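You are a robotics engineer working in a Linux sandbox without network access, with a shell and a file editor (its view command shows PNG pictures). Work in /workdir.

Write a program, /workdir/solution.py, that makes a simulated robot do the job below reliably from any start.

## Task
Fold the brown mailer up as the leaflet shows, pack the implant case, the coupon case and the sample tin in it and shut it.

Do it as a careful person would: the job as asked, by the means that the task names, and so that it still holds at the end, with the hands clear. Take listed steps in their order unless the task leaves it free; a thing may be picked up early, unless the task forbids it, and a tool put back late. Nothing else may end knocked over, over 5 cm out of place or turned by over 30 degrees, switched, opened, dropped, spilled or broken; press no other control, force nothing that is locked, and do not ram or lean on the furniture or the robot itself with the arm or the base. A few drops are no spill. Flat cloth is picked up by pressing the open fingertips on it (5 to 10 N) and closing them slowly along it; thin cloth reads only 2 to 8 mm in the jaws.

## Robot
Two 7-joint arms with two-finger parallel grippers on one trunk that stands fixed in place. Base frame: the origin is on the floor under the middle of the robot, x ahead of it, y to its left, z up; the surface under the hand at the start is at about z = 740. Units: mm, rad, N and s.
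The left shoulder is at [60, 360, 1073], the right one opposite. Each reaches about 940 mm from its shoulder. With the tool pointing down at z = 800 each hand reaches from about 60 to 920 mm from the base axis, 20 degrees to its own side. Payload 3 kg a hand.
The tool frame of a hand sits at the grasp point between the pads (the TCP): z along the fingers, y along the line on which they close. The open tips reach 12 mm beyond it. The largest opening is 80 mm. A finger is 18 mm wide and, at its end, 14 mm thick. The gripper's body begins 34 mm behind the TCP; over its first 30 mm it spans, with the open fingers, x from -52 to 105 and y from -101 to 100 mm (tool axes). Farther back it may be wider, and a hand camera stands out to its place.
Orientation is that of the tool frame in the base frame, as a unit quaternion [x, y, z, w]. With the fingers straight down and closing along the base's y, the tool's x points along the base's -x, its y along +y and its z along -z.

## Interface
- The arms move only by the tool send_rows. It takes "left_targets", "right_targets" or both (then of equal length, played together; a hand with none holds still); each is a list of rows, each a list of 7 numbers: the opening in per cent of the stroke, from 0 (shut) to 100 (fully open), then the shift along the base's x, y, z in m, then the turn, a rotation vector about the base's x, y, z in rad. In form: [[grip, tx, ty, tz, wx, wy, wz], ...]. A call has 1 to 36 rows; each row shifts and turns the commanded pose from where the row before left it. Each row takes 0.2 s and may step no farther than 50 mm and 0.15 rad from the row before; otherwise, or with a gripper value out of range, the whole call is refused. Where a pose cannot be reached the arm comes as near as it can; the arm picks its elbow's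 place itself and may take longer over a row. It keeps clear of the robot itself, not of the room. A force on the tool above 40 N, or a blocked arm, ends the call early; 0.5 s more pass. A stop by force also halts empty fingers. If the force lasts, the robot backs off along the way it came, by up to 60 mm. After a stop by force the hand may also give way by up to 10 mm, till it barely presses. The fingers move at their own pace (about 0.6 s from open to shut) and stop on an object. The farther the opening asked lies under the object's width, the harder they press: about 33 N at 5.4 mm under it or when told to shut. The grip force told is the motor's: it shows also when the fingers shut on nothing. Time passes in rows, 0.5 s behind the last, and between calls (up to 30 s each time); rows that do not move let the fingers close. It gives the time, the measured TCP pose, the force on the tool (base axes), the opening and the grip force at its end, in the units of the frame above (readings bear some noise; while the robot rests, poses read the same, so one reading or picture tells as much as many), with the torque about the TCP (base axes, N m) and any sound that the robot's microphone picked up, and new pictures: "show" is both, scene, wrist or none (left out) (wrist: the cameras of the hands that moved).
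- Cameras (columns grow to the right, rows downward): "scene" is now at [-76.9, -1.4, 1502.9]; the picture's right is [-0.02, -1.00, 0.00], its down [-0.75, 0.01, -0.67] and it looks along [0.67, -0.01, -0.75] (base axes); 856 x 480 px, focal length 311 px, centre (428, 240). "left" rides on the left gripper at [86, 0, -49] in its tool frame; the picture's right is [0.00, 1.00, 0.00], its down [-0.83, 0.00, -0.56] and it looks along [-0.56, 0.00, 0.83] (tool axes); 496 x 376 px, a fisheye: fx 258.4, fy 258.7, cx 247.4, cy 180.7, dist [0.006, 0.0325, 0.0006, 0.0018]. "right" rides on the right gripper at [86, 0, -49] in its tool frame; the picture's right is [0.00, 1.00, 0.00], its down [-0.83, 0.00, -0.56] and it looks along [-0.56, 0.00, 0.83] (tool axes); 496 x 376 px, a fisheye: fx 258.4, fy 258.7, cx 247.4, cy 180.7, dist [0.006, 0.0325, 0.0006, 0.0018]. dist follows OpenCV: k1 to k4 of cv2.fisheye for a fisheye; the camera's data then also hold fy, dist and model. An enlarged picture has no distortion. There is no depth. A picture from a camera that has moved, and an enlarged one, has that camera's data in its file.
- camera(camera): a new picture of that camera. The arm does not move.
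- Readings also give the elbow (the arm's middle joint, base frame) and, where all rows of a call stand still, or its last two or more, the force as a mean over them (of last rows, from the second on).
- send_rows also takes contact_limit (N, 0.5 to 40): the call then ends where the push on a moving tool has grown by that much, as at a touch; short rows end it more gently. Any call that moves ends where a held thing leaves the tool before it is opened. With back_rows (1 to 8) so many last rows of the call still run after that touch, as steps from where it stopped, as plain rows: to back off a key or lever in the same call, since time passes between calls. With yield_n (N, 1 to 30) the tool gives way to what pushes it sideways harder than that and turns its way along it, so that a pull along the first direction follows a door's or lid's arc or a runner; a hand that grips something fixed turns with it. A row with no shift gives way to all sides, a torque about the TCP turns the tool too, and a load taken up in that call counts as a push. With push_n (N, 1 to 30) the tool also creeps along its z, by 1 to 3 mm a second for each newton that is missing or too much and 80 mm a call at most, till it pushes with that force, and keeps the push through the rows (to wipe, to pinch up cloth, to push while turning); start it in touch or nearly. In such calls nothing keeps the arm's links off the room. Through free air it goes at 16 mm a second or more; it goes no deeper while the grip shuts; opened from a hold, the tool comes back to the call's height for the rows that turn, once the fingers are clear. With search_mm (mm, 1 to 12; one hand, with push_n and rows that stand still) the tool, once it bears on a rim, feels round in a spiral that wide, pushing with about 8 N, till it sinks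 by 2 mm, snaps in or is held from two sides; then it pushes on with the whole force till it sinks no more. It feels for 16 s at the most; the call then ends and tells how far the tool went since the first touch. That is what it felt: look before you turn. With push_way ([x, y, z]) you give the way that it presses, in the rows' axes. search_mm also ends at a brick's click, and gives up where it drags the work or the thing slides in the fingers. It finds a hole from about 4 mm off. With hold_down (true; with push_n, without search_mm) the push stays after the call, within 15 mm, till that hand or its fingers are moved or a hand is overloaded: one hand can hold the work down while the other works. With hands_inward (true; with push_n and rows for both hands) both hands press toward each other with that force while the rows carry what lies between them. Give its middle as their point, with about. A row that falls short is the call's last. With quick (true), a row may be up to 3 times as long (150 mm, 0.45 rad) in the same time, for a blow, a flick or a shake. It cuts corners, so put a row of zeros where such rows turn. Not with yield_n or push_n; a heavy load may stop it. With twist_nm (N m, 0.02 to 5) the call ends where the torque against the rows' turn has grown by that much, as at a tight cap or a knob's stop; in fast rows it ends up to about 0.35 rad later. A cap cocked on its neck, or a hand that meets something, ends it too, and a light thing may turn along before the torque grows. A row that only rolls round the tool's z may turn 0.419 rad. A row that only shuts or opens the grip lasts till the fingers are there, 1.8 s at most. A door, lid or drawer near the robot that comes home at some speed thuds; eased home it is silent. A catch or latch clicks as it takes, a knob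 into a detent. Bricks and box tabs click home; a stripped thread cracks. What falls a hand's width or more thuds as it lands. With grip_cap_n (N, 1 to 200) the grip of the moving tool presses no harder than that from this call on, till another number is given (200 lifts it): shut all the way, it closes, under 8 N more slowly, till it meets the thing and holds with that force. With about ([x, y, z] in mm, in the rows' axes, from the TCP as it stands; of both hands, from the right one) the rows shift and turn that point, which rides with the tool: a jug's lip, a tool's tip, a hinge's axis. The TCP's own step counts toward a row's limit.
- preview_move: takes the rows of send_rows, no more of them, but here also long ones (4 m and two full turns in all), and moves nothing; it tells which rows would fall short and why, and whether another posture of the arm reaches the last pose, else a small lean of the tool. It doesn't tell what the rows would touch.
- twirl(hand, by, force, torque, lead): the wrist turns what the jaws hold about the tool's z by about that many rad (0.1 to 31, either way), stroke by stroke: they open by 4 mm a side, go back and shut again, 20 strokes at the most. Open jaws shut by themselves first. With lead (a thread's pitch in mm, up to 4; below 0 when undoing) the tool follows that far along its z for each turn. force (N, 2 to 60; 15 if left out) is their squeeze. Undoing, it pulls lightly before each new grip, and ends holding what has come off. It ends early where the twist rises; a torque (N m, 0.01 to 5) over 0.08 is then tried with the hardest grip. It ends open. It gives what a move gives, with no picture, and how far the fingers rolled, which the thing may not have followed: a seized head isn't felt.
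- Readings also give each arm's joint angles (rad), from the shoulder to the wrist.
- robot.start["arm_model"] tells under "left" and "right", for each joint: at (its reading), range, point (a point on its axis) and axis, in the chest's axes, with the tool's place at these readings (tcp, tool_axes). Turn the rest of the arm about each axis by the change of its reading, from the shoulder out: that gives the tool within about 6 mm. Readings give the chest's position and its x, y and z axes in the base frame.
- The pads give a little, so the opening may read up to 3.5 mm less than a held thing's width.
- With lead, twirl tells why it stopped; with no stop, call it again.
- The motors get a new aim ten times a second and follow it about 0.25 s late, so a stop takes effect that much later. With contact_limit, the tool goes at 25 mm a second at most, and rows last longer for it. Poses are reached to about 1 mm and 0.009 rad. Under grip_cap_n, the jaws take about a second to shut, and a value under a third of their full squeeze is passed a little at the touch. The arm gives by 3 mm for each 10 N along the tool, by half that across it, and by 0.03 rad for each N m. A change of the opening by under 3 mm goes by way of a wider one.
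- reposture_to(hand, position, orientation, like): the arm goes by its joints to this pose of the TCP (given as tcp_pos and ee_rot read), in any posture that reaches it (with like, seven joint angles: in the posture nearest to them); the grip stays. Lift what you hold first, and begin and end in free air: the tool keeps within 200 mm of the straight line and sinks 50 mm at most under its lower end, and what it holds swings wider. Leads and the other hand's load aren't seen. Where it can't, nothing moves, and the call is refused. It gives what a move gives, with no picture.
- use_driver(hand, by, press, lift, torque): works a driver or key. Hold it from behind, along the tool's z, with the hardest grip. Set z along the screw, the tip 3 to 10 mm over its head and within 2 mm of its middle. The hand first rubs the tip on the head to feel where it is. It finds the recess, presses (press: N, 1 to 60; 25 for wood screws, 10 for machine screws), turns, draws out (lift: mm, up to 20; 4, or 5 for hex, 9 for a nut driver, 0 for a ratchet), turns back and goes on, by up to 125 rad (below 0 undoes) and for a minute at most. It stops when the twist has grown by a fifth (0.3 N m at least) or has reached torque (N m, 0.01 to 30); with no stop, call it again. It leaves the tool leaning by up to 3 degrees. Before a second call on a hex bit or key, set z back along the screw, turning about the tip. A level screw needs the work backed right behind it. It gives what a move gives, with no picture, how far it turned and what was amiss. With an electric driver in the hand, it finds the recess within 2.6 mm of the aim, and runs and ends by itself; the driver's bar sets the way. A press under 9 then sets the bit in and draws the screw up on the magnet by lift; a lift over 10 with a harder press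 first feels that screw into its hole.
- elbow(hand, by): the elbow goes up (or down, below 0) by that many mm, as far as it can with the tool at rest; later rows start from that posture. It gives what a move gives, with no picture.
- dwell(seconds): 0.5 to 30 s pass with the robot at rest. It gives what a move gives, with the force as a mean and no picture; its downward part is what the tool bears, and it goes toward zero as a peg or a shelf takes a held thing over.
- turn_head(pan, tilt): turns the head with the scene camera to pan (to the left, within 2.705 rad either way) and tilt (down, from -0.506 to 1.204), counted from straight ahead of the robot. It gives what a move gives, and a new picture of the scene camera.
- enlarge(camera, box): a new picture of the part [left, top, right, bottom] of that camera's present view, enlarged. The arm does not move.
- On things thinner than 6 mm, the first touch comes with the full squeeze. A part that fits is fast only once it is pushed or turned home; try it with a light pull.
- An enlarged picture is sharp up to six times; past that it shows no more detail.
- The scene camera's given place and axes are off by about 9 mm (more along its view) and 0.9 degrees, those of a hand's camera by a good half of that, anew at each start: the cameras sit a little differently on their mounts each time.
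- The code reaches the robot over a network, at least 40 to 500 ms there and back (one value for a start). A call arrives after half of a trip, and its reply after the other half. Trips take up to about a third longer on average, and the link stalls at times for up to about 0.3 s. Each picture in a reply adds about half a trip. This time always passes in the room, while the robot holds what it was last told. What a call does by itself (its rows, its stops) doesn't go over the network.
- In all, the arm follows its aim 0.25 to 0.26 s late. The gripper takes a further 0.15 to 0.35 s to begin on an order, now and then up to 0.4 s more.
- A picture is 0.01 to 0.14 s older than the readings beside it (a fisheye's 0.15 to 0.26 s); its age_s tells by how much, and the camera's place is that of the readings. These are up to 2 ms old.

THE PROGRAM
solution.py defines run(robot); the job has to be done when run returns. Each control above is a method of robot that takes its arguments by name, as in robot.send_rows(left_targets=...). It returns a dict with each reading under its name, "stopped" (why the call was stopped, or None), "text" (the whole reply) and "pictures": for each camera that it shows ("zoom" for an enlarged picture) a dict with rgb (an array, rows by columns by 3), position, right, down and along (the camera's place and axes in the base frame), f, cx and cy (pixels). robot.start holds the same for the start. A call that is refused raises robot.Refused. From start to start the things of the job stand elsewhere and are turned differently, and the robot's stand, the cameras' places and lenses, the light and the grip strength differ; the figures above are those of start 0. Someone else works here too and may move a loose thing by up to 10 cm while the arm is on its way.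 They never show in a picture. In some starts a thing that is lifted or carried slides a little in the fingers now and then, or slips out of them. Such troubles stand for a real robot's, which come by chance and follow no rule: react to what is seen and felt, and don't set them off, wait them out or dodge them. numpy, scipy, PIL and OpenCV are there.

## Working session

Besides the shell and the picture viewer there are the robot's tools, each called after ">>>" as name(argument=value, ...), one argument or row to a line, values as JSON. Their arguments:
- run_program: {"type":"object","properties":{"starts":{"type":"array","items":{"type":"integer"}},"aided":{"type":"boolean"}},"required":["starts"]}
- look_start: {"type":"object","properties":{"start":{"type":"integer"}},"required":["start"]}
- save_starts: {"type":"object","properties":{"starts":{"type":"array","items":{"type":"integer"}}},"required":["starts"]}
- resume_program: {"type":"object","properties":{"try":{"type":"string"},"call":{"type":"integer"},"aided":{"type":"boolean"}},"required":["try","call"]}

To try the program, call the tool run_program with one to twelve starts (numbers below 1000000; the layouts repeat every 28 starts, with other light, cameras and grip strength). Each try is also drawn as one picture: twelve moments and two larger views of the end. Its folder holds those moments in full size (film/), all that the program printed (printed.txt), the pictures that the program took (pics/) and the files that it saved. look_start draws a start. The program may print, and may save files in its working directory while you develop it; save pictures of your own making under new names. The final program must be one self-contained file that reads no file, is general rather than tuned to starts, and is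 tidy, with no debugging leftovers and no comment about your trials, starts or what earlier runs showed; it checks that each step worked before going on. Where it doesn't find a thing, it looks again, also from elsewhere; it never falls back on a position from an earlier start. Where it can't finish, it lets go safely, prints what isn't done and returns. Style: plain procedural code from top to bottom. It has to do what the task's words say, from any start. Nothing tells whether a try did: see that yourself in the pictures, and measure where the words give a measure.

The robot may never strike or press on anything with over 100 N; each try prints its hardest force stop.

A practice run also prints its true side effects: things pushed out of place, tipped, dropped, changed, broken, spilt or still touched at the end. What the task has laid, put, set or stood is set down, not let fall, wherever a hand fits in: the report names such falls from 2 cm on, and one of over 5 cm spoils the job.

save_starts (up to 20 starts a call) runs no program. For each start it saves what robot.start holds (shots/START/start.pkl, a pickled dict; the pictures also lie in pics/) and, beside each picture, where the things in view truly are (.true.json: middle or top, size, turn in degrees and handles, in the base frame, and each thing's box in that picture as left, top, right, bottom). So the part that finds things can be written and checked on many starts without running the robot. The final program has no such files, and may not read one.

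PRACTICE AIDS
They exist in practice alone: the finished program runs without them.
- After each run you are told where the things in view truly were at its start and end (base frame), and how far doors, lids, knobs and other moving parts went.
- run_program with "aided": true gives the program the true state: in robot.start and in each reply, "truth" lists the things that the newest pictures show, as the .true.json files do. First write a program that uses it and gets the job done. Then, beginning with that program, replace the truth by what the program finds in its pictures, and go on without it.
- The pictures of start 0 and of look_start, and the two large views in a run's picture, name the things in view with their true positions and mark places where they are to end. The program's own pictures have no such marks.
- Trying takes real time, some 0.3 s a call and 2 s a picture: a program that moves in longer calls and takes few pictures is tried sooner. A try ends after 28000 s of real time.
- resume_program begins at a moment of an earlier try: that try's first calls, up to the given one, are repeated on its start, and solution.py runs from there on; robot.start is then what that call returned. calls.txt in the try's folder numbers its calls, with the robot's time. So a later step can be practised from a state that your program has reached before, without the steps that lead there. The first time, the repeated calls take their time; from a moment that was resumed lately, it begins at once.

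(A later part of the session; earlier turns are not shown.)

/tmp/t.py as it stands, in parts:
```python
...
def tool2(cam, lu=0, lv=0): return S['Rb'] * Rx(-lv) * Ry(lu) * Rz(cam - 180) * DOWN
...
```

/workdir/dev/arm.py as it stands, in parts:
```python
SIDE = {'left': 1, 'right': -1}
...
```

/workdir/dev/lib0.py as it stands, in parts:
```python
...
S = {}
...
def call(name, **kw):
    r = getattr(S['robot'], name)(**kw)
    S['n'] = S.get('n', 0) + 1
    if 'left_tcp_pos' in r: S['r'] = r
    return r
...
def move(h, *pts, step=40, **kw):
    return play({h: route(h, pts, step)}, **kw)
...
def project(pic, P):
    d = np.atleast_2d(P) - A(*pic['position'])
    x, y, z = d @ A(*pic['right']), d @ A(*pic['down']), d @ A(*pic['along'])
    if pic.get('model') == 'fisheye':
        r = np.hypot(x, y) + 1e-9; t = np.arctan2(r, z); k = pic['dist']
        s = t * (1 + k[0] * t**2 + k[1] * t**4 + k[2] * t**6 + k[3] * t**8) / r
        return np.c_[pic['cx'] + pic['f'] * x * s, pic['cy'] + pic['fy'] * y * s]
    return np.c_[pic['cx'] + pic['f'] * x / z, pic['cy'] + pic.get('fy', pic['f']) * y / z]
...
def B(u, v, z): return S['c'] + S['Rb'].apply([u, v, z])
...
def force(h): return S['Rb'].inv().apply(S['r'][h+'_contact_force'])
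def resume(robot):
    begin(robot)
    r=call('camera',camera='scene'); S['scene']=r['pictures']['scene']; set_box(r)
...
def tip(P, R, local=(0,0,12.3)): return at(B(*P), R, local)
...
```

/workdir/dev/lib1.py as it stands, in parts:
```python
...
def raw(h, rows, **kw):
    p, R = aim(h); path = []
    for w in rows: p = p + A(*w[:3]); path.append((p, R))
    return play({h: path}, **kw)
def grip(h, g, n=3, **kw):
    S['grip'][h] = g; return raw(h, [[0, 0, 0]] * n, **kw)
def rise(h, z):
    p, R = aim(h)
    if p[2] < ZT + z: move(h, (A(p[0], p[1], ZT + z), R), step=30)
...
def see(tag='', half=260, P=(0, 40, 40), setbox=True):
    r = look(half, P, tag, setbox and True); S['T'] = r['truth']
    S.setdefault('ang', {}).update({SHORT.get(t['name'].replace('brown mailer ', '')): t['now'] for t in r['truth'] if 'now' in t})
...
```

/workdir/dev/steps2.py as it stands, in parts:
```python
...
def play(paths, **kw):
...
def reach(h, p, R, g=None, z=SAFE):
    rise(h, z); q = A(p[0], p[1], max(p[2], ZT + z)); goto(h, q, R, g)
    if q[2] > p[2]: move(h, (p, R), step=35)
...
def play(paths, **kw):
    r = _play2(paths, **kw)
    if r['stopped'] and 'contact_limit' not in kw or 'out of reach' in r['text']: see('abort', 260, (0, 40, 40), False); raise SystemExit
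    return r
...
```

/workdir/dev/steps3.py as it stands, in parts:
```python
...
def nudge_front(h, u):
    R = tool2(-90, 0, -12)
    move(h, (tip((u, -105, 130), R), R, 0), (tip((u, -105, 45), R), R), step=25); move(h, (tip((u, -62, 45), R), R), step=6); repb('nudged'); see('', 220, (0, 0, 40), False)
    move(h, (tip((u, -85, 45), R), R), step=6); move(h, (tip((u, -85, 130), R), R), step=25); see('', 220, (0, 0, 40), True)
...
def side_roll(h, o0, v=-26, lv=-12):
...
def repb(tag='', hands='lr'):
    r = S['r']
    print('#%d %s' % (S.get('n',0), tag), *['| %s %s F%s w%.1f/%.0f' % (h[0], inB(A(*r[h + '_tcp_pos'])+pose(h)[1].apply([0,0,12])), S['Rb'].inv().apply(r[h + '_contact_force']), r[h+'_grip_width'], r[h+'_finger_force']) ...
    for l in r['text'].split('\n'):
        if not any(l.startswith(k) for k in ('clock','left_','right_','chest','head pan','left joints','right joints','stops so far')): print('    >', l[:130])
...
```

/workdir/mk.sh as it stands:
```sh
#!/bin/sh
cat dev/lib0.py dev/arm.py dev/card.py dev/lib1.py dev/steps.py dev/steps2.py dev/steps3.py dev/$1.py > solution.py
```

>>> resume_program(
  try="066_start13",
  call=213,
  aided=true,
)

```text
start 13: the program ran to its end; ended at 340 s after 26 calls; force stops 1, the hardest at 42 N; side effects: lab box lid is still touched; lab box right back ear is still touched; lab box left side is still touched; lab box left inner is still touched; lab box left roll is still touched; picture: runs/067_start13/film.png
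truly, at the start (base frame, mm): brown mailer middle [507.0, 42.0, 741.0], turned -115.0 degrees; implant case middle [521.0, 401.0, 749.0], turned -108.0 degrees; brown mailer inside top [511.0, 40.0, 743.0], turned -115.0 degrees; coupon case middle [466.0, -266.0, 748.0], turned -75.0 degrees; sample tin middle [633.0, -331.0, 749.0], turned -96.0 degrees; brown mailer left wall top middle [577.0, 193.0, 741.0], turned to -0.0 degrees (shut 90.0, open 0.0); brown mailer left inner wall middle [592.0, 226.0, 741.0], turned to -0.0 degrees (shut 90.0, open 0.0); brown mailer left outer wall middle [561.0, 158.0, 741.0], turned to -0.0 degrees (shut 90.0, open 0.0); brown mailer left back ear middle [631.0, 109.0, 741.0], turned to 0.0 degrees (shut 90.0, open 0.0); brown mailer left front ear middle [478.0, 180.0, 741.0], turned to -0.0 degrees (shut 90.0, open 0.0); brown mailer left lid wing middle [706.0, 68.0, 741.0], turned to 0.0 degrees (shut 90.0, open 0.0); brown mailer right lid wing middle [616.0, -127.0, 741.0], turned to 0.0 degrees (shut 90.0, open 0.0); brown mailer back wall middle [585.0, 6.0, 741.0], turned to -0.0 degrees (shut 90.0, open 0.0); brown mailer front wall middle [429.0, 78.0, 741.0], turned to 0.0 degrees (shut 90.0, open 0.0); brown mailer lid middle [662.0, -30.0, 741.0], turned to -0.0 degrees (shut 90.0, open 0.0); brown mailer right back ear middle [536.0, -96.0, 741.0], turned to 0.0 degrees (shut 90.0, open 0.0)
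truly, at the end (base frame, mm): brown mailer middle [493.0, 2.0, 742.0], turned -89.0 degrees; implant case middle [521.0, 401.0, 749.0], turned -108.0 degrees; brown mailer inside top [497.0, 2.0, 743.0], turned -89.0 degrees; coupon case middle [468.0, -275.0, 748.0], turned -84.0 degrees; sample tin middle [633.0, -331.0, 749.0], turned -96.0 degrees; brown mailer left front ear middle [457.0, 91.0, 778.0], turned to 89.7 degrees (shut 90.0, open 0.0); brown mailer right back ear middle [523.0, -88.0, 774.0], turned to 90.7 degrees (shut 90.0, open 0.0); brown mailer left inner wall middle [492.0, 89.0, 780.0], turned to 114.7 degrees (shut 90.0, open 0.0); brown mailer left outer wall middle [492.0, 95.0, 776.0], turned to 90.2 degrees (shut 90.0, open 0.0); brown mailer left wall top middle [492.0, 92.0, 812.0], turned to 65.2 degrees (shut 90.0, open 0.0); brown mailer left back ear middle [521.0, 92.0, 774.0], turned to 89.7 degrees (shut 90.0, open 0.0); brown mailer right front ear middle [459.0, -93.0, 778.0], turned to 77.4 degrees (shut 90.0, open 0.0); brown mailer right outer wall middle [495.0, -126.0, 742.0], turned to 0.6 degrees (shut 90.0, open 0.0); brown mailer right lid wing middle [587.0, -105.0, 838.0], turned to -1.1 degrees (shut 90.0, open 0.0); brown mailer right wall top middle [495.0, -164.0, 742.0], turned to -0.6 degrees (shut 90.0, open 0.0); brown mailer back wall middle [544.0, 2.0, 776.0], turned to 90.2 degrees (shut 90.0, open 0.0)
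truly, parts that move: brown mailer left wall top turns from 90 (shut) to 0 (open) degrees: -0 at the start, -0.7 to 65.6 on the way, 65.2 at the end; brown mailer left inner wall turns from 90 (shut) to 0 (open) degrees: -0 at the start, -0 to 114.7 on the way, 114.7 at the end; brown mailer left outer wall turns from 90 (shut) to 0 (open) degrees: -0 at the start, -0 to 90.4 on the way, 90.2 at the end; brown mailer left back ear turns from 90 (shut) to 0 (open) degrees: 0 at the start, 0 to 90 on the way, 89.7 at the end; brown mailer left front ear turns from 90 (shut) to 0 (open) degrees: -0 at the start, -0 to 90.1 on the way, 89.7 at the end; brown mailer left lid wing turns from 90 (shut) to 0 (open) degrees: 0 at the start, -0.5 to 0 on the way, -0.5 at the end; brown mailer right lid wing turns from 90 (shut) to 0 (open) degrees: 0 at the start, -1.2 to 0 on the way, -1.1 at the end; brown mailer back wall turns from 90 (shut) to 0 (open) degrees: -0 at the start, -0 to 90.3 on the way, 90.2 at the end
oL=84 F=79 box [-0. -1.  2.] yaw -90 tilt 0
#5 45 | l [-95.7 -25.6 115.5] F[-1.8 -0.1  0.6] w45.5/0 | r [89.4 20.3 39.3] F[ 1.2 -0.6 11.2] w2.6/42
     #6 ang: eRB=91 iL=13 tL=28 eRF=78 wR=-1 eLF=90 oL=90 B=90 eLB=90 box [-0. -2.  2.] yaw -89 tilt 0
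#7 90 | l [-75.6 -25.2  75.7] F[-2.1  0.   3.6] w45.5/0 | r [89.3 20.4 39.3] F[ 1.1 -2.  11.8] w2.5/42
     #8 ang: eRB=91 tL=64 iL=28 eLF=90 oL=90 eRF=78 eLB=90 wR=-1 B=90 box [-0. -2.  1.] yaw -89 tilt 0
#9 down 40 | l [-75.9 -26.   50.5] F[0.2 0.2 2.2] w37.0/0 | r [89.3 20.4 39.3] F[ 1.2 -1.8 13.9] w2.5/42
     #10 ang: eRB=91 eLF=90 tL=64 iL=68 oL=90 eRF=78 eLB=90 wR=-1 F=79 box [-0. -2.  1.] yaw -89 tilt 0
#11 down 70 | l [-83.2 -25.7  35.4] F[-0.5  0.8  0.9] w24.1/2 | r [89.5 20.6 39.2] F[ 2.4 -1.3 12.1] w2.5/42
     #12 ang: eLF=89 eRB=91 iL=96 oL=89 tL=64 eLB=89 eRF=77 wR=-1 F=80 box [-0. -1.  1.] yaw -89 tilt 0
#13 down 88 | l [-87.5 -25.6  32.1] F[ 2.1 -0.3  7. ] w13.5/1 | r [89.8 20.6 39.3] F[ 2.4 -1.3 11.3] w2.5/42
     #14 ang: eLF=89 eRB=91 iL=109 oL=90 tL=65 eLB=90 eRF=77 wR=-1 F=80 box [ 1. -1.  1.] yaw -89 tilt 0
#15 squeeze | l [-89.7 -25.8  32. ] F[-1.6  0.6  7.2] w8.8/42 | r [89.5 20.4 39.3] F[ 3.1 -2.8 12.1] w2.5/42
     #16 ang: eLF=90 eRB=91 iL=114 oL=90 tL=66 eLB=90 eRF=77 wR=-1 B=90 box [-0. -1.  1.] yaw -89 tilt 0
#17 down | l [-89.7 -25.7  32. ] F[-6.  -4.2 16.1] w8.8/42 | r [89.5 20.4 39.3] F[ 1.5 -2.7 12.5] w2.5/42
     #18 ang: eLF=90 eRB=91 iL=114 oL=90 tL=65 eLB=90 eRF=77 wR=-1 B=90 box [-0. -1.  1.] yaw -89 tilt 0
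#19 down | l [-89.6 -25.7  32. ] F[-4.3 -5.1 21.7] w8.8/42 | r [89.5 20.4 39.2] F[ 1.5 -1.8 12.1] w2.5/42
     #20 ang: eLF=90 eRB=91 iL=115 oL=90 tL=65 eLB=90 eRF=77 wR=-1 B=90 box [-0. -1.  1.] yaw -89 tilt 0
#21 down | l [-89.6 -25.6  32. ] F[-6.5 -8.  28.8] w8.8/42 | r [89.6 20.4 39.2] F[ 2.1 -1.8 12.5] w2.5/41
     #22 ang: eLF=90 eRB=91 iL=115 oL=90 tL=65 eLB=90 eRF=77 wR=-1 B=90 box [-0. -1.  1.] yaw -89 tilt 0
#23 down | l [-89.5 -25.5  31.9] F[-8.1 -5.9 34.4] w8.8/42 | r [89.6 20.4 39.2] F[ 2.2 -1.  13.2] w2.5/42
     #24 ang: eLF=90 eRB=91 iL=115 oL=90 tL=65 eLB=90 eRF=77 wR=-1 B=90 box [-0. -1.  1.] yaw -89 tilt 0
#25 TROUBLE | l [-89.4 -24.5  32.2] F[-0.7  0.8  1. ] w8.8/42 | r [89.5 21.6 39.1] F[1.  0.5 2.5] w2.6/42
    > stopped in row 2 (left hand): the force on the tool passed its limit at 42 N (the readings are from after the stop); the commanded
    abort #26 ang: eLF=90 eRB=91 iL=115 oL=90 tL=65 eLB=90 eRF=77 wR=-1 B=90 box [0. 0. 1.] yaw -89 tilt 0
```

```bash
cd /workdir; cat > dev/e41.py <<'EOF'
def run(robot):
    resume(robot); S['grip']={'left':37.5,'right':0}
    nudge_front('left', -70)
    side_roll('left', 44)
    h='left'
    for i in range(3):
        raw(h, [[0,0,-1.5]]*2); repb('down'); see('', 220, (-60, 0, 40), False)
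    raw(h, [[0,0,1.5]]*5)
    grip(h, 30, 4); see('open', 220, (-60, 0, 40), False); raw(h, [[0,0,20]]*6); see('free', 220, (0, 0, 40), False)
EOF
./mk.sh e41
```

```text
(no output)
```

>>> resume_program(
  try="066_start13",
  call=213,
  aided=true,
)

```text
start 13: the program ran to its end; ended at 325 s after 7 calls; force stops 0; side effects: lab box lid is still touched; lab box right dust is still touched; lab box right back ear is still touched; picture: runs/068_start13/film.png
truly, at the start (base frame, mm): brown mailer middle [507.0, 42.0, 741.0], turned -115.0 degrees; implant case middle [521.0, 401.0, 749.0], turned -108.0 degrees; brown mailer inside top [511.0, 40.0, 743.0], turned -115.0 degrees; coupon case middle [466.0, -266.0, 748.0], turned -75.0 degrees; sample tin middle [633.0, -331.0, 749.0], turned -96.0 degrees; brown mailer left wall top middle [577.0, 193.0, 741.0], turned to -0.0 degrees (shut 90.0, open 0.0); brown mailer left inner wall middle [592.0, 226.0, 741.0], turned to -0.0 degrees (shut 90.0, open 0.0); brown mailer left outer wall middle [561.0, 158.0, 741.0], turned to -0.0 degrees (shut 90.0, open 0.0); brown mailer left back ear middle [631.0, 109.0, 741.0], turned to 0.0 degrees (shut 90.0, open 0.0); brown mailer left front ear middle [478.0, 180.0, 741.0], turned to -0.0 degrees (shut 90.0, open 0.0); brown mailer left lid wing middle [706.0, 68.0, 741.0], turned to 0.0 degrees (shut 90.0, open 0.0); brown mailer right lid wing middle [616.0, -127.0, 741.0], turned to 0.0 degrees (shut 90.0, open 0.0); brown mailer back wall middle [585.0, 6.0, 741.0], turned to -0.0 degrees (shut 90.0, open 0.0); brown mailer front wall middle [429.0, 78.0, 741.0], turned to 0.0 degrees (shut 90.0, open 0.0); brown mailer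 lid middle [662.0, -30.0, 741.0], turned to -0.0 degrees (shut 90.0, open 0.0); brown mailer right back ear middle [536.0, -96.0, 741.0], turned to 0.0 degrees (shut 90.0, open 0.0)
truly, at the end (base frame, mm): brown mailer middle [494.0, 3.0, 742.0], turned -91.0 degrees; implant case middle [521.0, 401.0, 749.0], turned -108.0 degrees; brown mailer inside top [498.0, 3.0, 743.0], turned -91.0 degrees; coupon case middle [468.0, -275.0, 748.0], turned -84.0 degrees; sample tin middle [633.0, -331.0, 749.0], turned -96.0 degrees; brown mailer right back ear middle [521.0, -88.0, 775.0], turned to 89.0 degrees (shut 90.0, open 0.0); brown mailer right front ear middle [461.0, -91.0, 776.0], turned to 77.5 degrees (shut 90.0, open 0.0); brown mailer right outer wall middle [492.0, -125.0, 742.0], turned to 0.6 degrees (shut 90.0, open 0.0); brown mailer right lid wing middle [585.0, -106.0, 838.0], turned to -1.2 degrees (shut 90.0, open 0.0); brown mailer right wall top middle [491.0, -163.0, 742.0], turned to -0.6 degrees (shut 90.0, open 0.0); brown mailer back wall middle [546.0, 2.0, 776.0], turned to 89.7 degrees (shut 90.0, open 0.0); brown mailer left front ear middle [464.0, 98.0, 776.0], turned to 79.5 degrees (shut 90.0, open 0.0); brown mailer front wall middle [440.0, 4.0, 776.0], turned to 86.0 degrees (shut 90.0, open 0.0); brown mailer lid middle [587.0, 2.0, 839.0], turned to -55.0 degrees (shut 90.0, open 0.0); brown mailer right inner wall middle [490.0, -200.0, 743.0], turned to 0.5 degrees (shut 90.0, open 0.0); brown mailer left wall top middle [497.0, 154.0, 786.0], turned to 0.9 degrees (shut 90.0, open 0.0)
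truly, parts that move: brown mailer left wall top turns from 90 (shut) to 0 (open) degrees: -0 at the start, -0 to 0.9 on the way, 0.9 at the end; brown mailer left inner wall turns from 90 (shut) to 0 (open) degrees: -0 at the start, -0 to 1 on the way, 1 at the end; brown mailer left outer wall turns from 90 (shut) to 0 (open) degrees: -0 at the start, -0 to 38.9 on the way, 37.6 at the end; brown mailer left back ear turns from 90 (shut) to 0 (open) degrees: 0 at the start, 0 to 84.3 on the way, 84.3 at the end; brown mailer left front ear turns from 90 (shut) to 0 (open) degrees: -0 at the start, -0 to 82.6 on the way, 79.5 at the end; brown mailer left lid wing turns from 90 (shut) to 0 (open) degrees: 0 at the start, 0 to 0 on the way, 0 at the end; brown mailer right lid wing turns from 90 (shut) to 0 (open) degrees: 0 at the start, -1.2 to 0 on the way, -1.2 at the end; brown mailer back wall turns from 90 (shut) to 0 (open) degrees: -0 at the start, -0 to 89.7 on the way, 89.7 at the end
#3 nudged | l [-69.6 -61.   46.2] F[-0.7 -0.3 -0.5] w0.0/33 | r [89.6 20.2 39.5] F[ 2.6 -0.7 11.6] w2.7/42
     #4 ang: eRB=89 eLF=83 eRF=78 F=88 wR=-1 oL=38 B=90 eLB=84 tL=1 box [-1.  1.  2.] yaw -91 tilt 0
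#6 TROUBLE | l [-70.5 -83.7 113.4] F[-0.2 -0.6  0.7] w0.0/33 | r [89.6 20.2 39.5] F[ 1.  -1.8 10.7] w2.7/42
    > left hand out of reach, approached as far as the arm can: row 4 (row 4: the arm would meet the other arm; short by 19.0 mm and 0.0
    abort #7 ang: eRB=89 eRF=78 wR=-1 B=90 eLF=80 F=86 Lid=-55 tL=1 box [-1.  1.  2.] yaw -91 tilt 0
```

```bash
cd /workdir; cat >> dev/steps3.py <<'EOF'
def nudge_front(h, u):
    R = tool2(-90, 0, -12); w = np.sign(u) * 140
    move(h, (tip((w, -100, 130), R), R, 0), (tip((w, -100, 60), R), R), (tip((u, -100, 48), R), R), step=25); move(h, (tip((u, -61, 48), R), R), step=6); repb('nudged'); see('', 220, (0, 0, 40), False)
    move(h, (tip((u, -95, 48), R), R), step=8); move(h, (tip((w, -100, 60), R), R), (tip((w, -100, 140), R), R), step=25); see('', 220, (0, 0, 40), True)
EOF
sed -i "s/nudge_front('left', -70)/nudge_front('left', -76)/" dev/e41.py; ./mk.sh e41
```

```text
(no output)
```

>>> resume_program(
  try="066_start13",
  call=213,
  aided=true,
)

```text
start 13: the program ran to its end; ended at 342 s after 22 calls; force stops 1, the hardest at 40 N; side effects: lab box right back ear is still touched; lab box left side is still touched; lab box left inner is still touched; picture: runs/069_start13/film.png
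truly, at the start (base frame, mm): brown mailer middle [507.0, 42.0, 741.0], turned -115.0 degrees; implant case middle [521.0, 401.0, 749.0], turned -108.0 degrees; brown mailer inside top [511.0, 40.0, 743.0], turned -115.0 degrees; coupon case middle [466.0, -266.0, 748.0], turned -75.0 degrees; sample tin middle [633.0, -331.0, 749.0], turned -96.0 degrees; brown mailer left wall top middle [577.0, 193.0, 741.0], turned to -0.0 degrees (shut 90.0, open 0.0); brown mailer left inner wall middle [592.0, 226.0, 741.0], turned to -0.0 degrees (shut 90.0, open 0.0); brown mailer left outer wall middle [561.0, 158.0, 741.0], turned to -0.0 degrees (shut 90.0, open 0.0); brown mailer left back ear middle [631.0, 109.0, 741.0], turned to 0.0 degrees (shut 90.0, open 0.0); brown mailer left front ear middle [478.0, 180.0, 741.0], turned to -0.0 degrees (shut 90.0, open 0.0); brown mailer left lid wing middle [706.0, 68.0, 741.0], turned to 0.0 degrees (shut 90.0, open 0.0); brown mailer right lid wing middle [616.0, -127.0, 741.0], turned to 0.0 degrees (shut 90.0, open 0.0); brown mailer back wall middle [585.0, 6.0, 741.0], turned to -0.0 degrees (shut 90.0, open 0.0); brown mailer front wall middle [429.0, 78.0, 741.0], turned to 0.0 degrees (shut 90.0, open 0.0); brown mailer lid middle [662.0, -30.0, 741.0], turned to -0.0 degrees (shut 90.0, open 0.0); brown mailer right back ear middle [536.0, -96.0, 741.0], turned to 0.0 degrees (shut 90.0, open 0.0)
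truly, at the end (base frame, mm): brown mailer middle [495.0, 4.0, 742.0], turned -92.0 degrees; implant case middle [521.0, 401.0, 749.0], turned -108.0 degrees; brown mailer inside top [499.0, 4.0, 743.0], turned -92.0 degrees; coupon case middle [468.0, -275.0, 748.0], turned -84.0 degrees; sample tin middle [633.0, -331.0, 749.0], turned -96.0 degrees; brown mailer left front ear middle [465.0, 95.0, 777.0], turned to 89.6 degrees (shut 90.0, open 0.0); brown mailer right back ear middle [522.0, -88.0, 775.0], turned to 88.1 degrees (shut 90.0, open 0.0); brown mailer left inner wall middle [498.0, 91.0, 780.0], turned to 113.4 degrees (shut 90.0, open 0.0); brown mailer left outer wall middle [498.0, 97.0, 776.0], turned to 90.1 degrees (shut 90.0, open 0.0); brown mailer left wall top middle [498.0, 94.0, 812.0], turned to 66.5 degrees (shut 90.0, open 0.0); brown mailer left back ear middle [528.0, 93.0, 775.0], turned to 89.6 degrees (shut 90.0, open 0.0); brown mailer right front ear middle [458.0, -90.0, 777.0], turned to 77.4 degrees (shut 90.0, open 0.0); brown mailer right outer wall middle [490.0, -124.0, 742.0], turned to 0.7 degrees (shut 90.0, open 0.0); brown mailer right lid wing middle [587.0, -107.0, 837.0], turned to -1.1 degrees (shut 90.0, open 0.0); brown mailer right wall top middle [489.0, -162.0, 742.0], turned to -0.6 degrees (shut 90.0, open 0.0); brown mailer front wall middle [439.0, 6.0, 775.0], turned to 83.0 degrees (shut 90.0, open 0.0)
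truly, parts that move: brown mailer left wall top turns from 90 (shut) to 0 (open) degrees: -0 at the start, -0 to 88.6 on the way, 66.5 at the end; brown mailer left inner wall turns from 90 (shut) to 0 (open) degrees: -0 at the start, -0 to 113.4 on the way, 113.4 at the end; brown mailer left outer wall turns from 90 (shut) to 0 (open) degrees: -0 at the start, -0 to 90.4 on the way, 90.1 at the end; brown mailer left back ear turns from 90 (shut) to 0 (open) degrees: 0 at the start, 0 to 90 on the way, 89.6 at the end; brown mailer left front ear turns from 90 (shut) to 0 (open) degrees: -0 at the start, -0 to 90.1 on the way, 89.6 at the end; brown mailer left lid wing turns from 90 (shut) to 0 (open) degrees: 0 at the start, 0 to 0 on the way, 0 at the end; brown mailer right lid wing turns from 90 (shut) to 0 (open) degrees: 0 at the start, -1.2 to 0 on the way, -1.1 at the end; brown mailer back wall turns from 90 (shut) to 0 (open) degrees: -0 at the start, -0 to 90 on the way, 90 at the end
#3 nudged | l [-74.8 -60.9  49.5] F[-1.5 -0.8  0.3] w0.0/33 | r [89.7 20.2 39.5] F[ 2.4 -0.6 11.5] w2.7/42
     #4 ang: eRB=88 eLF=81 eRF=78 F=87 wR=-1 oL=37 B=90 eLB=84 tL=1 box [-2.  2.  2.] yaw -92 tilt 0
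     #7 ang: eRB=89 eRF=78 wR=-1 B=90 F=86 Lid=-55 iL=1 eLF=79 box [-2.  2.  2.] yaw -92 tilt 0
#9 up | l [-136.   -25.3  131. ] F[-0.1 -0.   1.5] w45.1/0 | r [90.7 21.4 39.4] F[ 0.3 -0.5  9.7] w2.7/42
     #10 ang: eRB=89 iL=4 eRF=77 tL=4 wR=-1 B=90 eLF=88 oL=84 F=82 box [ 0. -1.  2.] yaw -91 tilt 0
#11 45 | l [-94.1 -24.2 117.4] F[-1.5 -0.2  0.2] w45.0/0 | r [90.8 21.5 39.3] F[ 0.7 -2.  10.4] w2.6/43
     #12 ang: eRB=89 iL=14 eRF=77 tL=27 wR=-1 eLF=90 oL=90 B=90 eLB=90 box [0. 0. 2.] yaw -91 tilt 0
#13 90 | l [-74.7 -26.4  76. ] F[0.5 1.8 0.7] w45.2/0 | r [90.6 21.6 39.3] F[ 0.7 -1.5 11.5] w2.6/42
     #14 ang: eRB=89 tL=77 iL=12 eLF=90 eRF=77 oL=90 eLB=90 wR=-1 B=90 box [ 0. -1.  1.] yaw -91 tilt 0
#15 down 40 | l [-75.8 -25.9  51.6] F[0.6 0.  3.6] w38.0/0 | r [90.3 21.5 39.2] F[ 1.1 -1.7 10.5] w2.4/42
     #16 ang: eRB=89 eLF=90 tL=86 iL=43 oL=90 eRF=77 eLB=90 wR=-1 F=82 box [0. 0. 1.] yaw -91 tilt 0
#17 down 70 | l [-82.8 -25.8  33.9] F[1.2 1.5 1.2] w24.4/1 | r [90.8 21.6 39.1] F[ 1.6 -0.6 12. ] w2.4/42
     #18 ang: eLF=90 eRB=89 iL=72 oL=90 tL=89 eRF=77 eLB=90 wR=-1 F=83 box [1. 0. 1.] yaw -91 tilt 0
#19 down 88 | l [-86.6 -24.8  32.2] F[0.9 0.5 4.3] w15.8/13 | r [90.7 21.6 39.1] F[ 1.4  0.9 12.3] w2.4/42
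     #20 ang: eLF=89 eRB=88 iL=94 oL=90 tL=76 eLB=89 eRF=77 wR=-1 F=83 box [0. 0. 1.] yaw -92 tilt 0
#21 TROUBLE | l [-90.1 -24.8  32.4] F[-0.4  0.2  0.1] w8.8/42 | r [91.1 21.7 39.3] F[-0.1 -0.1  1.1] w2.8/42
    > stopped in row 3 (right hand): the force on the tool passed its limit at 40 N (the readings are from after the stop); the commande
    abort #22 ang: eLF=90 eRB=88 iL=113 oL=90 tL=66 eLB=90 eRF=77 oR=1 wR=-1 F=83 box [0. 0. 2.] yaw -92 tilt 0
```

```bash
cd /workdir; cat >> dev/steps3.py <<'EOF'
def latch(h, v=-26, lv=-12):
    s = -SIDE[h]; R = tool2(-90, 0, lv)
    def K(u, z, w): return tip((s * (u + w / 2), v, z), R), R, w / 0.8
    play({h: [K(95.2 - w, 36, w) for w in (22, 19, 16, 13, 11, 9, 9, 9)]}); repb('squeezed'); see('', 220, (s * 60, 0, 40), False)
    for z in (33, 31, 29, 27, 25, 23):
        play({h: [K(86.2, z, 9)] * 2}); repb('z%d' % z); see('', 220, (s * 60, 0, 40), False)
        if force(h)[2] > 24: break
    play({h: [K(86.2, 31, 9)] * 2})
    grip(h, 30, 4); see('open', 220, (s * 60, 0, 40), False); raw(h, [[0,0,20]]*3); see('free', 220, (0, 0, 40), False)
EOF
cat > dev/e42.py <<'EOF'
def run(robot):
    resume(robot); S['grip']={'left':30,'right':0}
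    raw('right', [[0, 0, 0]] * 4, push_n=2, push_way=[0, 0, -1]); repb('eased')
    latch('left')
EOF
./mk.sh e42
```

```text
(no output)
```

>>> resume_program(
  try="069_start13",
  call=231,
  aided=true,
)

```text
start 13: the program ran to its end; ended at 355 s after 21 calls; force stops 0; side effects: lab box right back ear is still touched; picture: runs/070_start13/film.png
truly, at the start (base frame, mm): brown mailer middle [507.0, 42.0, 741.0], turned -115.0 degrees; implant case middle [521.0, 401.0, 749.0], turned -108.0 degrees; brown mailer inside top [511.0, 40.0, 743.0], turned -115.0 degrees; coupon case middle [466.0, -266.0, 748.0], turned -75.0 degrees; sample tin middle [633.0, -331.0, 749.0], turned -96.0 degrees; brown mailer left wall top middle [577.0, 193.0, 741.0], turned to -0.0 degrees (shut 90.0, open 0.0); brown mailer left inner wall middle [592.0, 226.0, 741.0], turned to -0.0 degrees (shut 90.0, open 0.0); brown mailer left outer wall middle [561.0, 158.0, 741.0], turned to -0.0 degrees (shut 90.0, open 0.0); brown mailer left back ear middle [631.0, 109.0, 741.0], turned to 0.0 degrees (shut 90.0, open 0.0); brown mailer left front ear middle [478.0, 180.0, 741.0], turned to -0.0 degrees (shut 90.0, open 0.0); brown mailer left lid wing middle [706.0, 68.0, 741.0], turned to 0.0 degrees (shut 90.0, open 0.0); brown mailer right lid wing middle [616.0, -127.0, 741.0], turned to 0.0 degrees (shut 90.0, open 0.0); brown mailer back wall middle [585.0, 6.0, 741.0], turned to -0.0 degrees (shut 90.0, open 0.0); brown mailer front wall middle [429.0, 78.0, 741.0], turned to 0.0 degrees (shut 90.0, open 0.0); brown mailer lid middle [662.0, -30.0, 741.0], turned to -0.0 degrees (shut 90.0, open 0.0); brown mailer right back ear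 middle [536.0, -96.0, 741.0], turned to 0.0 degrees (shut 90.0, open 0.0)
truly, at the end (base frame, mm): brown mailer middle [495.0, 3.0, 741.0], turned -92.0 degrees; implant case middle [521.0, 401.0, 749.0], turned -108.0 degrees; brown mailer inside top [499.0, 3.0, 743.0], turned -92.0 degrees; coupon case middle [468.0, -275.0, 748.0], turned -84.0 degrees; sample tin middle [633.0, -331.0, 749.0], turned -96.0 degrees; brown mailer right back ear middle [520.0, -88.0, 775.0], turned to 88.0 degrees (shut 90.0, open 0.0); brown mailer left wall top middle [498.0, 94.0, 812.0], turned to 69.5 degrees (shut 90.0, open 0.0); brown mailer right front ear middle [458.0, -90.0, 777.0], turned to 77.4 degrees (shut 90.0, open 0.0); brown mailer right outer wall middle [490.0, -124.0, 742.0], turned to 0.6 degrees (shut 90.0, open 0.0); brown mailer left front ear middle [465.0, 95.0, 777.0], turned to 89.5 degrees (shut 90.0, open 0.0); brown mailer left inner wall middle [498.0, 90.0, 779.0], turned to 109.0 degrees (shut 90.0, open 0.0); brown mailer left outer wall middle [498.0, 97.0, 776.0], turned to 89.9 degrees (shut 90.0, open 0.0); brown mailer right lid wing middle [584.0, -107.0, 837.0], turned to -1.1 degrees (shut 90.0, open 0.0); brown mailer left back ear middle [527.0, 93.0, 775.0], turned to 89.5 degrees (shut 90.0, open 0.0); brown mailer right wall top middle [489.0, -162.0, 742.0], turned to -0.5 degrees (shut 90.0, open 0.0); brown mailer back wall middle [546.0, 2.0, 776.0], turned to 89.6 degrees (shut 90.0, open 0.0)
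truly, parts that move: brown mailer left wall top turns from 90 (shut) to 0 (open) degrees: -0 at the start, -0 to 88.5 on the way, 69.5 at the end; brown mailer left inner wall turns from 90 (shut) to 0 (open) degrees: -0 at the start, -0 to 109.5 on the way, 109 at the end; brown mailer left outer wall turns from 90 (shut) to 0 (open) degrees: -0 at the start, -0 to 90.4 on the way, 89.9 at the end; brown mailer left back ear turns from 90 (shut) to 0 (open) degrees: 0 at the start, 0 to 90 on the way, 89.5 at the end; brown mailer left front ear turns from 90 (shut) to 0 (open) degrees: -0 at the start, -0 to 90.1 on the way, 89.5 at the end; brown mailer left lid wing turns from 90 (shut) to 0 (open) degrees: 0 at the start, 0 to 0 on the way, 0 at the end; brown mailer right lid wing turns from 90 (shut) to 0 (open) degrees: 0 at the start, -1.2 to 0 on the way, -1.1 at the end; brown mailer back wall turns from 90 (shut) to 0 (open) degrees: -0 at the start, -0 to 90 on the way, 89.6 at the end
#2 eased | l [-83.6 -24.5  34.4] F[-0.2 -0.2  0.3] w23.7/2 | r [91.2 19.2 39.3] F[-0.7  0.9  2.2] w2.5/42
#3 squeezed | l [-88.9 -25.7  37.4] F[0.3 0.8 2.2] w10.8/12 | r [91.2 19.2 39.3] F[-1.3  0.1  3.4] w2.5/42
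     #4 ang: eLF=90 eRB=88 iL=107 oL=90 tL=69 eRF=77 eLB=90 wR=-1 F=83 box [ 0. -1.  1.] yaw -91 tilt 0
#5 z33 | l [-89.4 -25.6  37.3] F[-0.3 -0.7 10. ] w10.1/8 | r [91.2 19.1 39.3] F[-1.7  0.1  3.5] w2.5/42
     #6 ang: eLF=90 eRB=88 iL=109 oL=90 tL=69 eRF=77 eLB=90 wR=-1 F=83 box [ 0. -1.  1.] yaw -91 tilt 0
#7 z31 | l [-89.3 -25.4  35.6] F[-1.4 -1.1 11.6] w10.2/8 | r [91.2 19.1 39.3] F[-2.4  0.6  3.5] w2.5/42
     #8 ang: eLF=90 eRB=88 iL=109 oL=90 tL=69 eLB=90 eRF=77 wR=-1 F=83 box [ 0. -1.  1.] yaw -91 tilt 0
#9 z29 | l [-89.4 -25.   33.7] F[-1.9 -1.2 10.8] w10.2/8 | r [91.2 19.1 39.3] F[-2.4  0.6  3.6] w2.5/42
     #10 ang: eLF=90 eRB=88 iL=109 oL=90 tL=69 eLB=90 eRF=77 wR=-1 F=83 box [ 0. -1.  1.] yaw -91 tilt 0
#11 z27 | l [-89.5 -25.1  32. ] F[-2.2  0.3 10.5] w10.0/8 | r [91.3 19.1 39.3] F[-2.4  0.4  3.1] w2.5/42
     #12 ang: eLF=90 eRB=88 iL=110 oL=90 tL=69 eLB=90 eRF=77 wR=-1 F=83 box [ 0. -1.  1.] yaw -91 tilt 0
#13 z25 | l [-89.5 -25.1  31.9] F[-2.7  0.4 13.4] w10.0/7 | r [91.3 19.1 39.3] F[-2.1 -0.   3. ] w2.5/42
     #14 ang: eLF=90 eRB=88 iL=110 oL=90 tL=69 eLB=90 eRF=77 wR=-1 F=83 box [ 0. -1.  1.] yaw -91 tilt 0
#15 z23 | l [-89.5 -25.1  31.8] F[-0.8 -0.2 19.2] w10.0/8 | r [91.4 19.1 39.3] F[-2.3  1.1  3.5] w2.5/41
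     #16 ang: eLF=90 eRB=88 iL=109 oL=90 tL=69 eLB=90 eRF=77 wR=-1 F=83 box [ 0. -1.  1.] yaw -91 tilt 0
    open #19 ang: eLF=90 eRB=88 iL=109 oL=90 tL=70 eRF=77 eLB=90 wR=-1 F=83 box [ 0. -1.  1.] yaw -92 tilt 0
    free #21 ang: eRB=88 tL=70 eRF=77 eLF=90 iL=109 oL=90 wR=-1 eLB=90 B=90 box [1. 0. 2.] yaw -92 tilt 0
```

```bash
cd /workdir; cat mont.py; ls runs/070_start13/pics; python3 mont.py 070 2 0.7 all 2>&1 | tail -1
```

```text
import sys,glob
from PIL import Image, ImageDraw
# usage: mont.py run cols scale n1 n2 ...   (numbers of pics, or 'all', or 'film')
run=sorted(glob.glob(f'runs/{int(sys.argv[1]):03d}_*'))[0]
cols=int(sys.argv[2]); sc=float(sys.argv[3]); fs=[]
for a in sys.argv[4:]:
    if a=='all': fs+=[f for f in sorted(glob.glob(run+'/pics/*.png')) if '/000_' not in f]
    elif a=='film': fs+=sorted(glob.glob(run+'/film/*.png'))
    elif '-' in a:
        lo,hi=map(int,a.split('-')); fs+=[f for f in sorted(glob.glob(run+'/pics/*.png'),key=lambda f:int(f.split('/')[-1].split('_')[0])) if lo<=int(f.split('/')[-1].split('_')[0])<=hi]
    elif a.isdigit(): fs+=sorted(glob.glob(run+f'/pics/{int(a):03d}_*.png'))
    else: fs+=sorted(glob.glob(run+'/'+a))
ims=[Image.open(f).convert('RGB') for f in fs]
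w=int(max(i.width for i in ims)*sc); h=int(max(i.height for i in ims)*sc)
W=Image.new('RGB',(w*cols,h*((len(ims)+cols-1)//cols)))
for k,(f,m) in enumerate(zip(fs,ims)):
    s=min(w/m.width,h/m.height); m=m.resize((int(m.width*s),int(m.height*s)),Image.LANCZOS)
    ImageDraw.Draw(m).text((3,3),f.split('/')[-1],fill=(255,255,0))
    W.paste(m,(w*(k%cols),h*(k//cols)))
W.save('pics/m.png'); print(W.size,len(ims))
276_zoom.json
276_zoom.png
277_scene.json
277_scene.png
280_zoom.json
280_zoom.png
282_zoom.json
282_zoom.png
284_zoom.json
284_zoom.png
286_zoom.json
286_zoom.png
288_zoom.json
288_zoom.png
290_zoom.json
290_zoom.png
292_zoom.json
292_zoom.png
295_zoom.json
295_zoom.png
297_zoom.json
297_zoom.png
(1198, 2016) 11
```

```bash
cd /workdir; ls runs/070_start13/film; python3 mont.py 070 2 0.8 292 297 'film/10*' 'film/11*'
```

```text
00_316s.png
01_316s.png
02_333s.png
03_333s.png
04_333s.png
05_333s.png
06_339s.png
07_339s.png
08_339s.png
09_339s.png
10_355s.png
11_355s.png
(1368, 768) 4
```

View /workdir/pics/m.png

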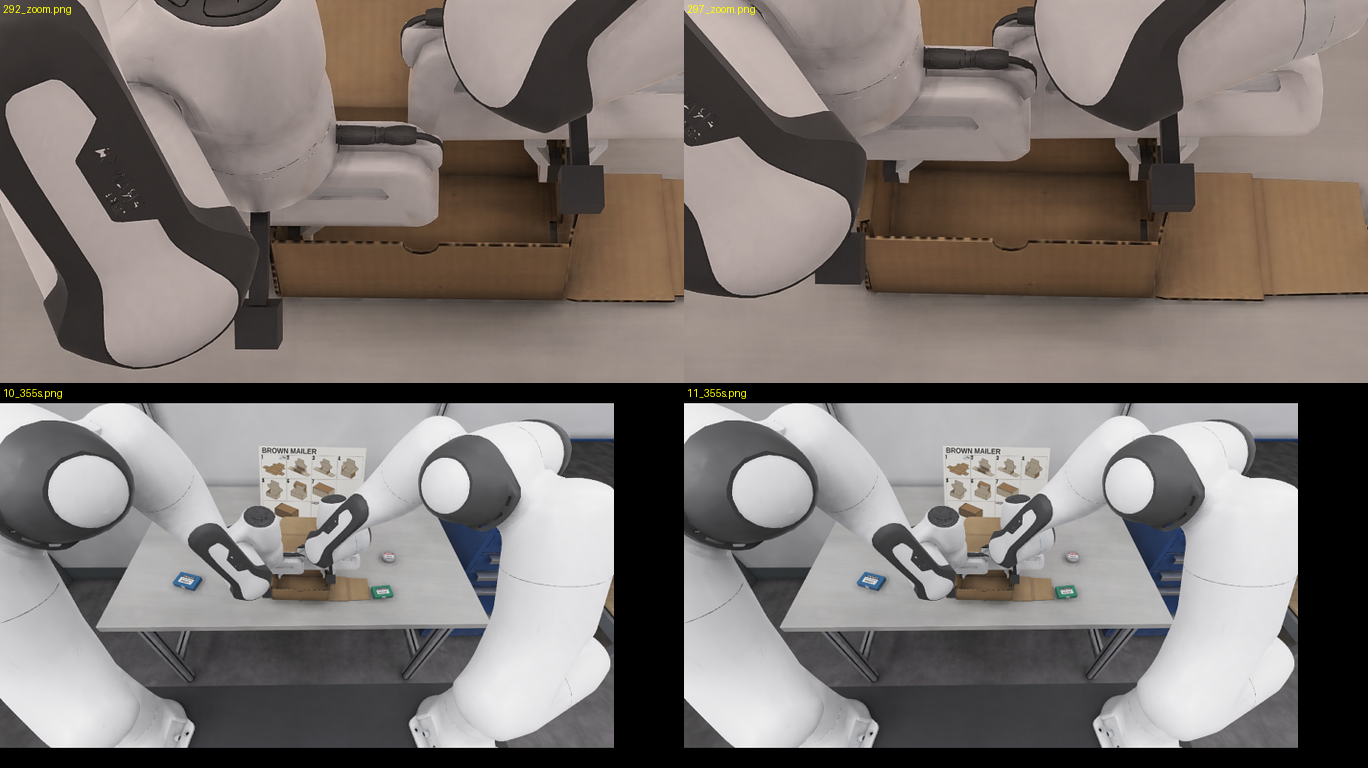

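```bash
cd /workdir; cat > dev/e43.py <<'EOF'
def run(robot):
    resume(robot); S['grip']={'left':30,'right':0}
    h='left'; R = tool2(-90, 0, -8)
    move(h, (tip((-90, -20, 92), R), R, 0)); grip(h, 0, 3)
    for z in (76, 73, 71, 69, 67, 65, 63):
        move(h, (tip((-90, -15, z), R), R), step=2); repb('z%d' % z); see('', 220, (-60, 0, 40), False)
        if force(h)[2] > 25: break
    raw(h, [[0,0,10]]*2); see('free', 220, (0, 0, 40), False)
EOF
./mk.sh e43
```

```text
(no output)
```

>>> resume_program(
  try="070_start13",
  call=252,
  aided=true,
)

```text
start 13: the program ran to its end; ended at 367 s after 17 calls; force stops 0; side effects: lab box lid is still touched; lab box right dust is still touched; lab box right back ear is still touched; picture: runs/071_start13/film.png
truly, at the start (base frame, mm): brown mailer middle [507.0, 42.0, 741.0], turned -115.0 degrees; implant case middle [521.0, 401.0, 749.0], turned -108.0 degrees; brown mailer inside top [511.0, 40.0, 743.0], turned -115.0 degrees; coupon case middle [466.0, -266.0, 748.0], turned -75.0 degrees; sample tin middle [633.0, -331.0, 749.0], turned -96.0 degrees; brown mailer left wall top middle [577.0, 193.0, 741.0], turned to -0.0 degrees (shut 90.0, open 0.0); brown mailer left inner wall middle [592.0, 226.0, 741.0], turned to -0.0 degrees (shut 90.0, open 0.0); brown mailer left outer wall middle [561.0, 158.0, 741.0], turned to -0.0 degrees (shut 90.0, open 0.0); brown mailer left back ear middle [631.0, 109.0, 741.0], turned to 0.0 degrees (shut 90.0, open 0.0); brown mailer left front ear middle [478.0, 180.0, 741.0], turned to -0.0 degrees (shut 90.0, open 0.0); brown mailer left lid wing middle [706.0, 68.0, 741.0], turned to 0.0 degrees (shut 90.0, open 0.0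); brown mailer right lid wing middle [616.0, -127.0, 741.0], turned to 0.0 degrees (shut 90.0, open 0.0); brown mailer back wall middle [585.0, 6.0, 741.0], turned to -0.0 degrees (shut 90.0, open 0.0); brown mailer front wall middle [429.0, 78.0, 741.0], turned to 0.0 degrees (shut 90.0, open 0.0); brown mailer lid middle [662.0, -30.0, 741.0], turned to -0.0 degrees (shut 90.0, open 0.0); brown mailer right back ear middle [536.0, -96.0, 741.0], turned to 0.0 degrees (shut 90.0, open 0.0)
truly, at the end (base frame, mm): brown mailer middle [495.0, 3.0, 742.0], turned -92.0 degrees; implant case middle [521.0, 401.0, 749.0], turned -108.0 degrees; brown mailer inside top [499.0, 3.0, 743.0], turned -92.0 degrees; coupon case middle [468.0, -275.0, 748.0], turned -84.0 degrees; sample tin middle [633.0, -331.0, 749.0], turned -96.0 degrees; brown mailer right back ear middle [520.0, -88.0, 775.0], turned to 87.9 degrees (shut 90.0, open 0.0); brown mailer left wall top middle [498.0, 93.0, 812.0], turned to 69.6 degrees (shut 90.0, open 0.0); brown mailer right front ear middle [458.0, -90.0, 777.0], turned to 77.4 degrees (shut 90.0, open 0.0); brown mailer left inner wall middle [498.0, 89.0, 779.0], turned to 108.4 degrees (shut 90.0, open 0.0); brown mailer left front ear middle [466.0, 95.0, 777.0], turned to 89.5 degrees (shut 90.0, open 0.0); brown mailer left outer wall middle [498.0, 97.0, 776.0], turned to 89.8 degrees (shut 90.0, open 0.0); brown mailer right outer wall middle [490.0, -125.0, 742.0], turned to 0.6 degrees (shut 90.0, open 0.0); brown mailer left back ear middle [527.0, 92.0, 775.0], turned to 89.5 degrees (shut 90.0, open 0.0); brown mailer right lid wing middle [584.0, -107.0, 838.0], turned to -1.1 degrees (shut 90.0, open 0.0); brown mailer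 right wall top middle [489.0, -162.0, 742.0], turned to -0.5 degrees (shut 90.0, open 0.0); brown mailer back wall middle [547.0, 1.0, 776.0], turned to 89.6 degrees (shut 90.0, open 0.0)
truly, parts that move: brown mailer left wall top turns from 90 (shut) to 0 (open) degrees: -0 at the start, -0 to 88.5 on the way, 69.6 at the end; brown mailer left inner wall turns from 90 (shut) to 0 (open) degrees: -0 at the start, -0 to 109.5 on the way, 108.4 at the end; brown mailer left outer wall turns from 90 (shut) to 0 (open) degrees: -0 at the start, -0 to 90.4 on the way, 89.8 at the end; brown mailer left back ear turns from 90 (shut) to 0 (open) degrees: 0 at the start, 0 to 89.5 on the way, 89.5 at the end; brown mailer left front ear turns from 90 (shut) to 0 (open) degrees: -0 at the start, -0 to 90 on the way, 89.5 at the end; brown mailer left lid wing turns from 90 (shut) to 0 (open) degrees: 0 at the start, -0.4 to 0 on the way, -0.4 at the end; brown mailer right lid wing turns from 90 (shut) to 0 (open) degrees: 0 at the start, -1.1 to 0 on the way, -1.1 at the end; brown mailer back wall turns from 90 (shut) to 0 (open) degrees: -0 at the start, -0 to 90.1 on the way, 89.6 at the end
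#4 z76 | l [-90.4 -14.6  75.6] F[-0.5  0.5  0.7] w0.0/33 | r [90.7 20.5 39.5] F[ 0.1 -1.5  3.9] w2.8/42
     #5 ang: eRB=88 tL=70 iL=109 eLF=90 oL=90 eRF=77 wR=-1 B=90 F=83 box [0. 0. 1.] yaw -92 tilt 0
#6 z73 | l [-90.5 -14.7  75.1] F[1.3 1.3 5.3] w0.0/33 | r [90.7 20.5 39.5] F[-0.1  0.5  3.5] w2.8/42
     #7 ang: eRB=88 tL=70 iL=108 eLF=90 oL=90 eRF=77 wR=-1 B=90 F=83 box [0. 0. 1.] yaw -92 tilt 0
#8 z71 | l [-90.4 -14.5  75.2] F[-0.3 -1.5 11.3] w0.0/32 | r [90.7 20.5 39.5] F[-0.1 -0.4  3.7] w2.8/42
     #9 ang: eRB=88 tL=70 iL=108 eLF=90 oL=90 eRF=77 wR=-1 B=90 F=83 box [0. 0. 1.] yaw -92 tilt 0
#10 z69 | l [-89.9 -14.5  75.1] F[-2.3 -3.  14. ] w0.0/33 | r [90.8 20.5 39.4] F[-0.5  0.5  3.4] w2.8/42
     #11 ang: eRB=88 tL=70 iL=108 eLF=90 oL=90 eRF=77 wR=-1 B=90 F=83 box [0. 0. 1.] yaw -92 tilt 0
#12 z67 | l [-89.9 -14.5  75. ] F[-3.9 -5.4 21.1] w0.0/32 | r [90.8 20.6 39.4] F[-0.3 -0.1  4.3] w2.8/42
     #13 ang: eRB=88 tL=70 iL=108 eLF=90 oL=90 eRF=77 wR=-1 B=90 F=83 box [0. 0. 1.] yaw -92 tilt 0
#14 z65 | l [-89.8 -14.4  74.9] F[-4.1 -9.  26.9] w0.0/33 | r [90.8 20.6 39.4] F[-0.9  0.3  2.5] w2.8/42
     #15 ang: eRB=88 tL=70 iL=108 eLF=90 oL=90 eRF=77 wR=-1 B=90 F=83 box [0. 0. 1.] yaw -92 tilt 0
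    free #17 ang: eRB=88 tL=70 eRF=77 iL=108 eLF=90 oL=90 wR=-1 B=90 box [0. 0. 1.] yaw -92 tilt 0
```

```bash
cd /workdir; cat >> dev/steps3.py <<'EOF'
def hand_zoom(h, P, half=40):
    pic = call('camera', camera=h)['pictures'][h]; c = project(pic, B(*P))[0]; w = half * pic['f'] / np.linalg.norm(B(*P) - pic['position'])
    return call('enlarge', camera=h, box=[int(c[0] - w), int(c[1] - w * .75), int(c[0] + w), int(c[1] + w * .75)])
EOF
cat > dev/e44.py <<'EOF'
def run(robot):
    resume(robot); S['grip']={'left':0,'right':0}
    grip('right', 30, 4); rise('right', 150); move('right', (tip((250, 0, 200), tool2(-90)), tool2(-90))); see('let go', 220, (0, 0, 40), True)
    R = tool2(0, 20); reach('left', tip((-60, 0, 100), R), R, 100)
    hand_zoom('left', (-86, 0, 5), 35)
    R = tool2(-90, 0, -20); reach('left', tip((-90, -40, 100), R), R, 100)
    hand_zoom('left', (-88, -50, 60), 35)
EOF
./mk.sh e44
```

```text
(no output)
```

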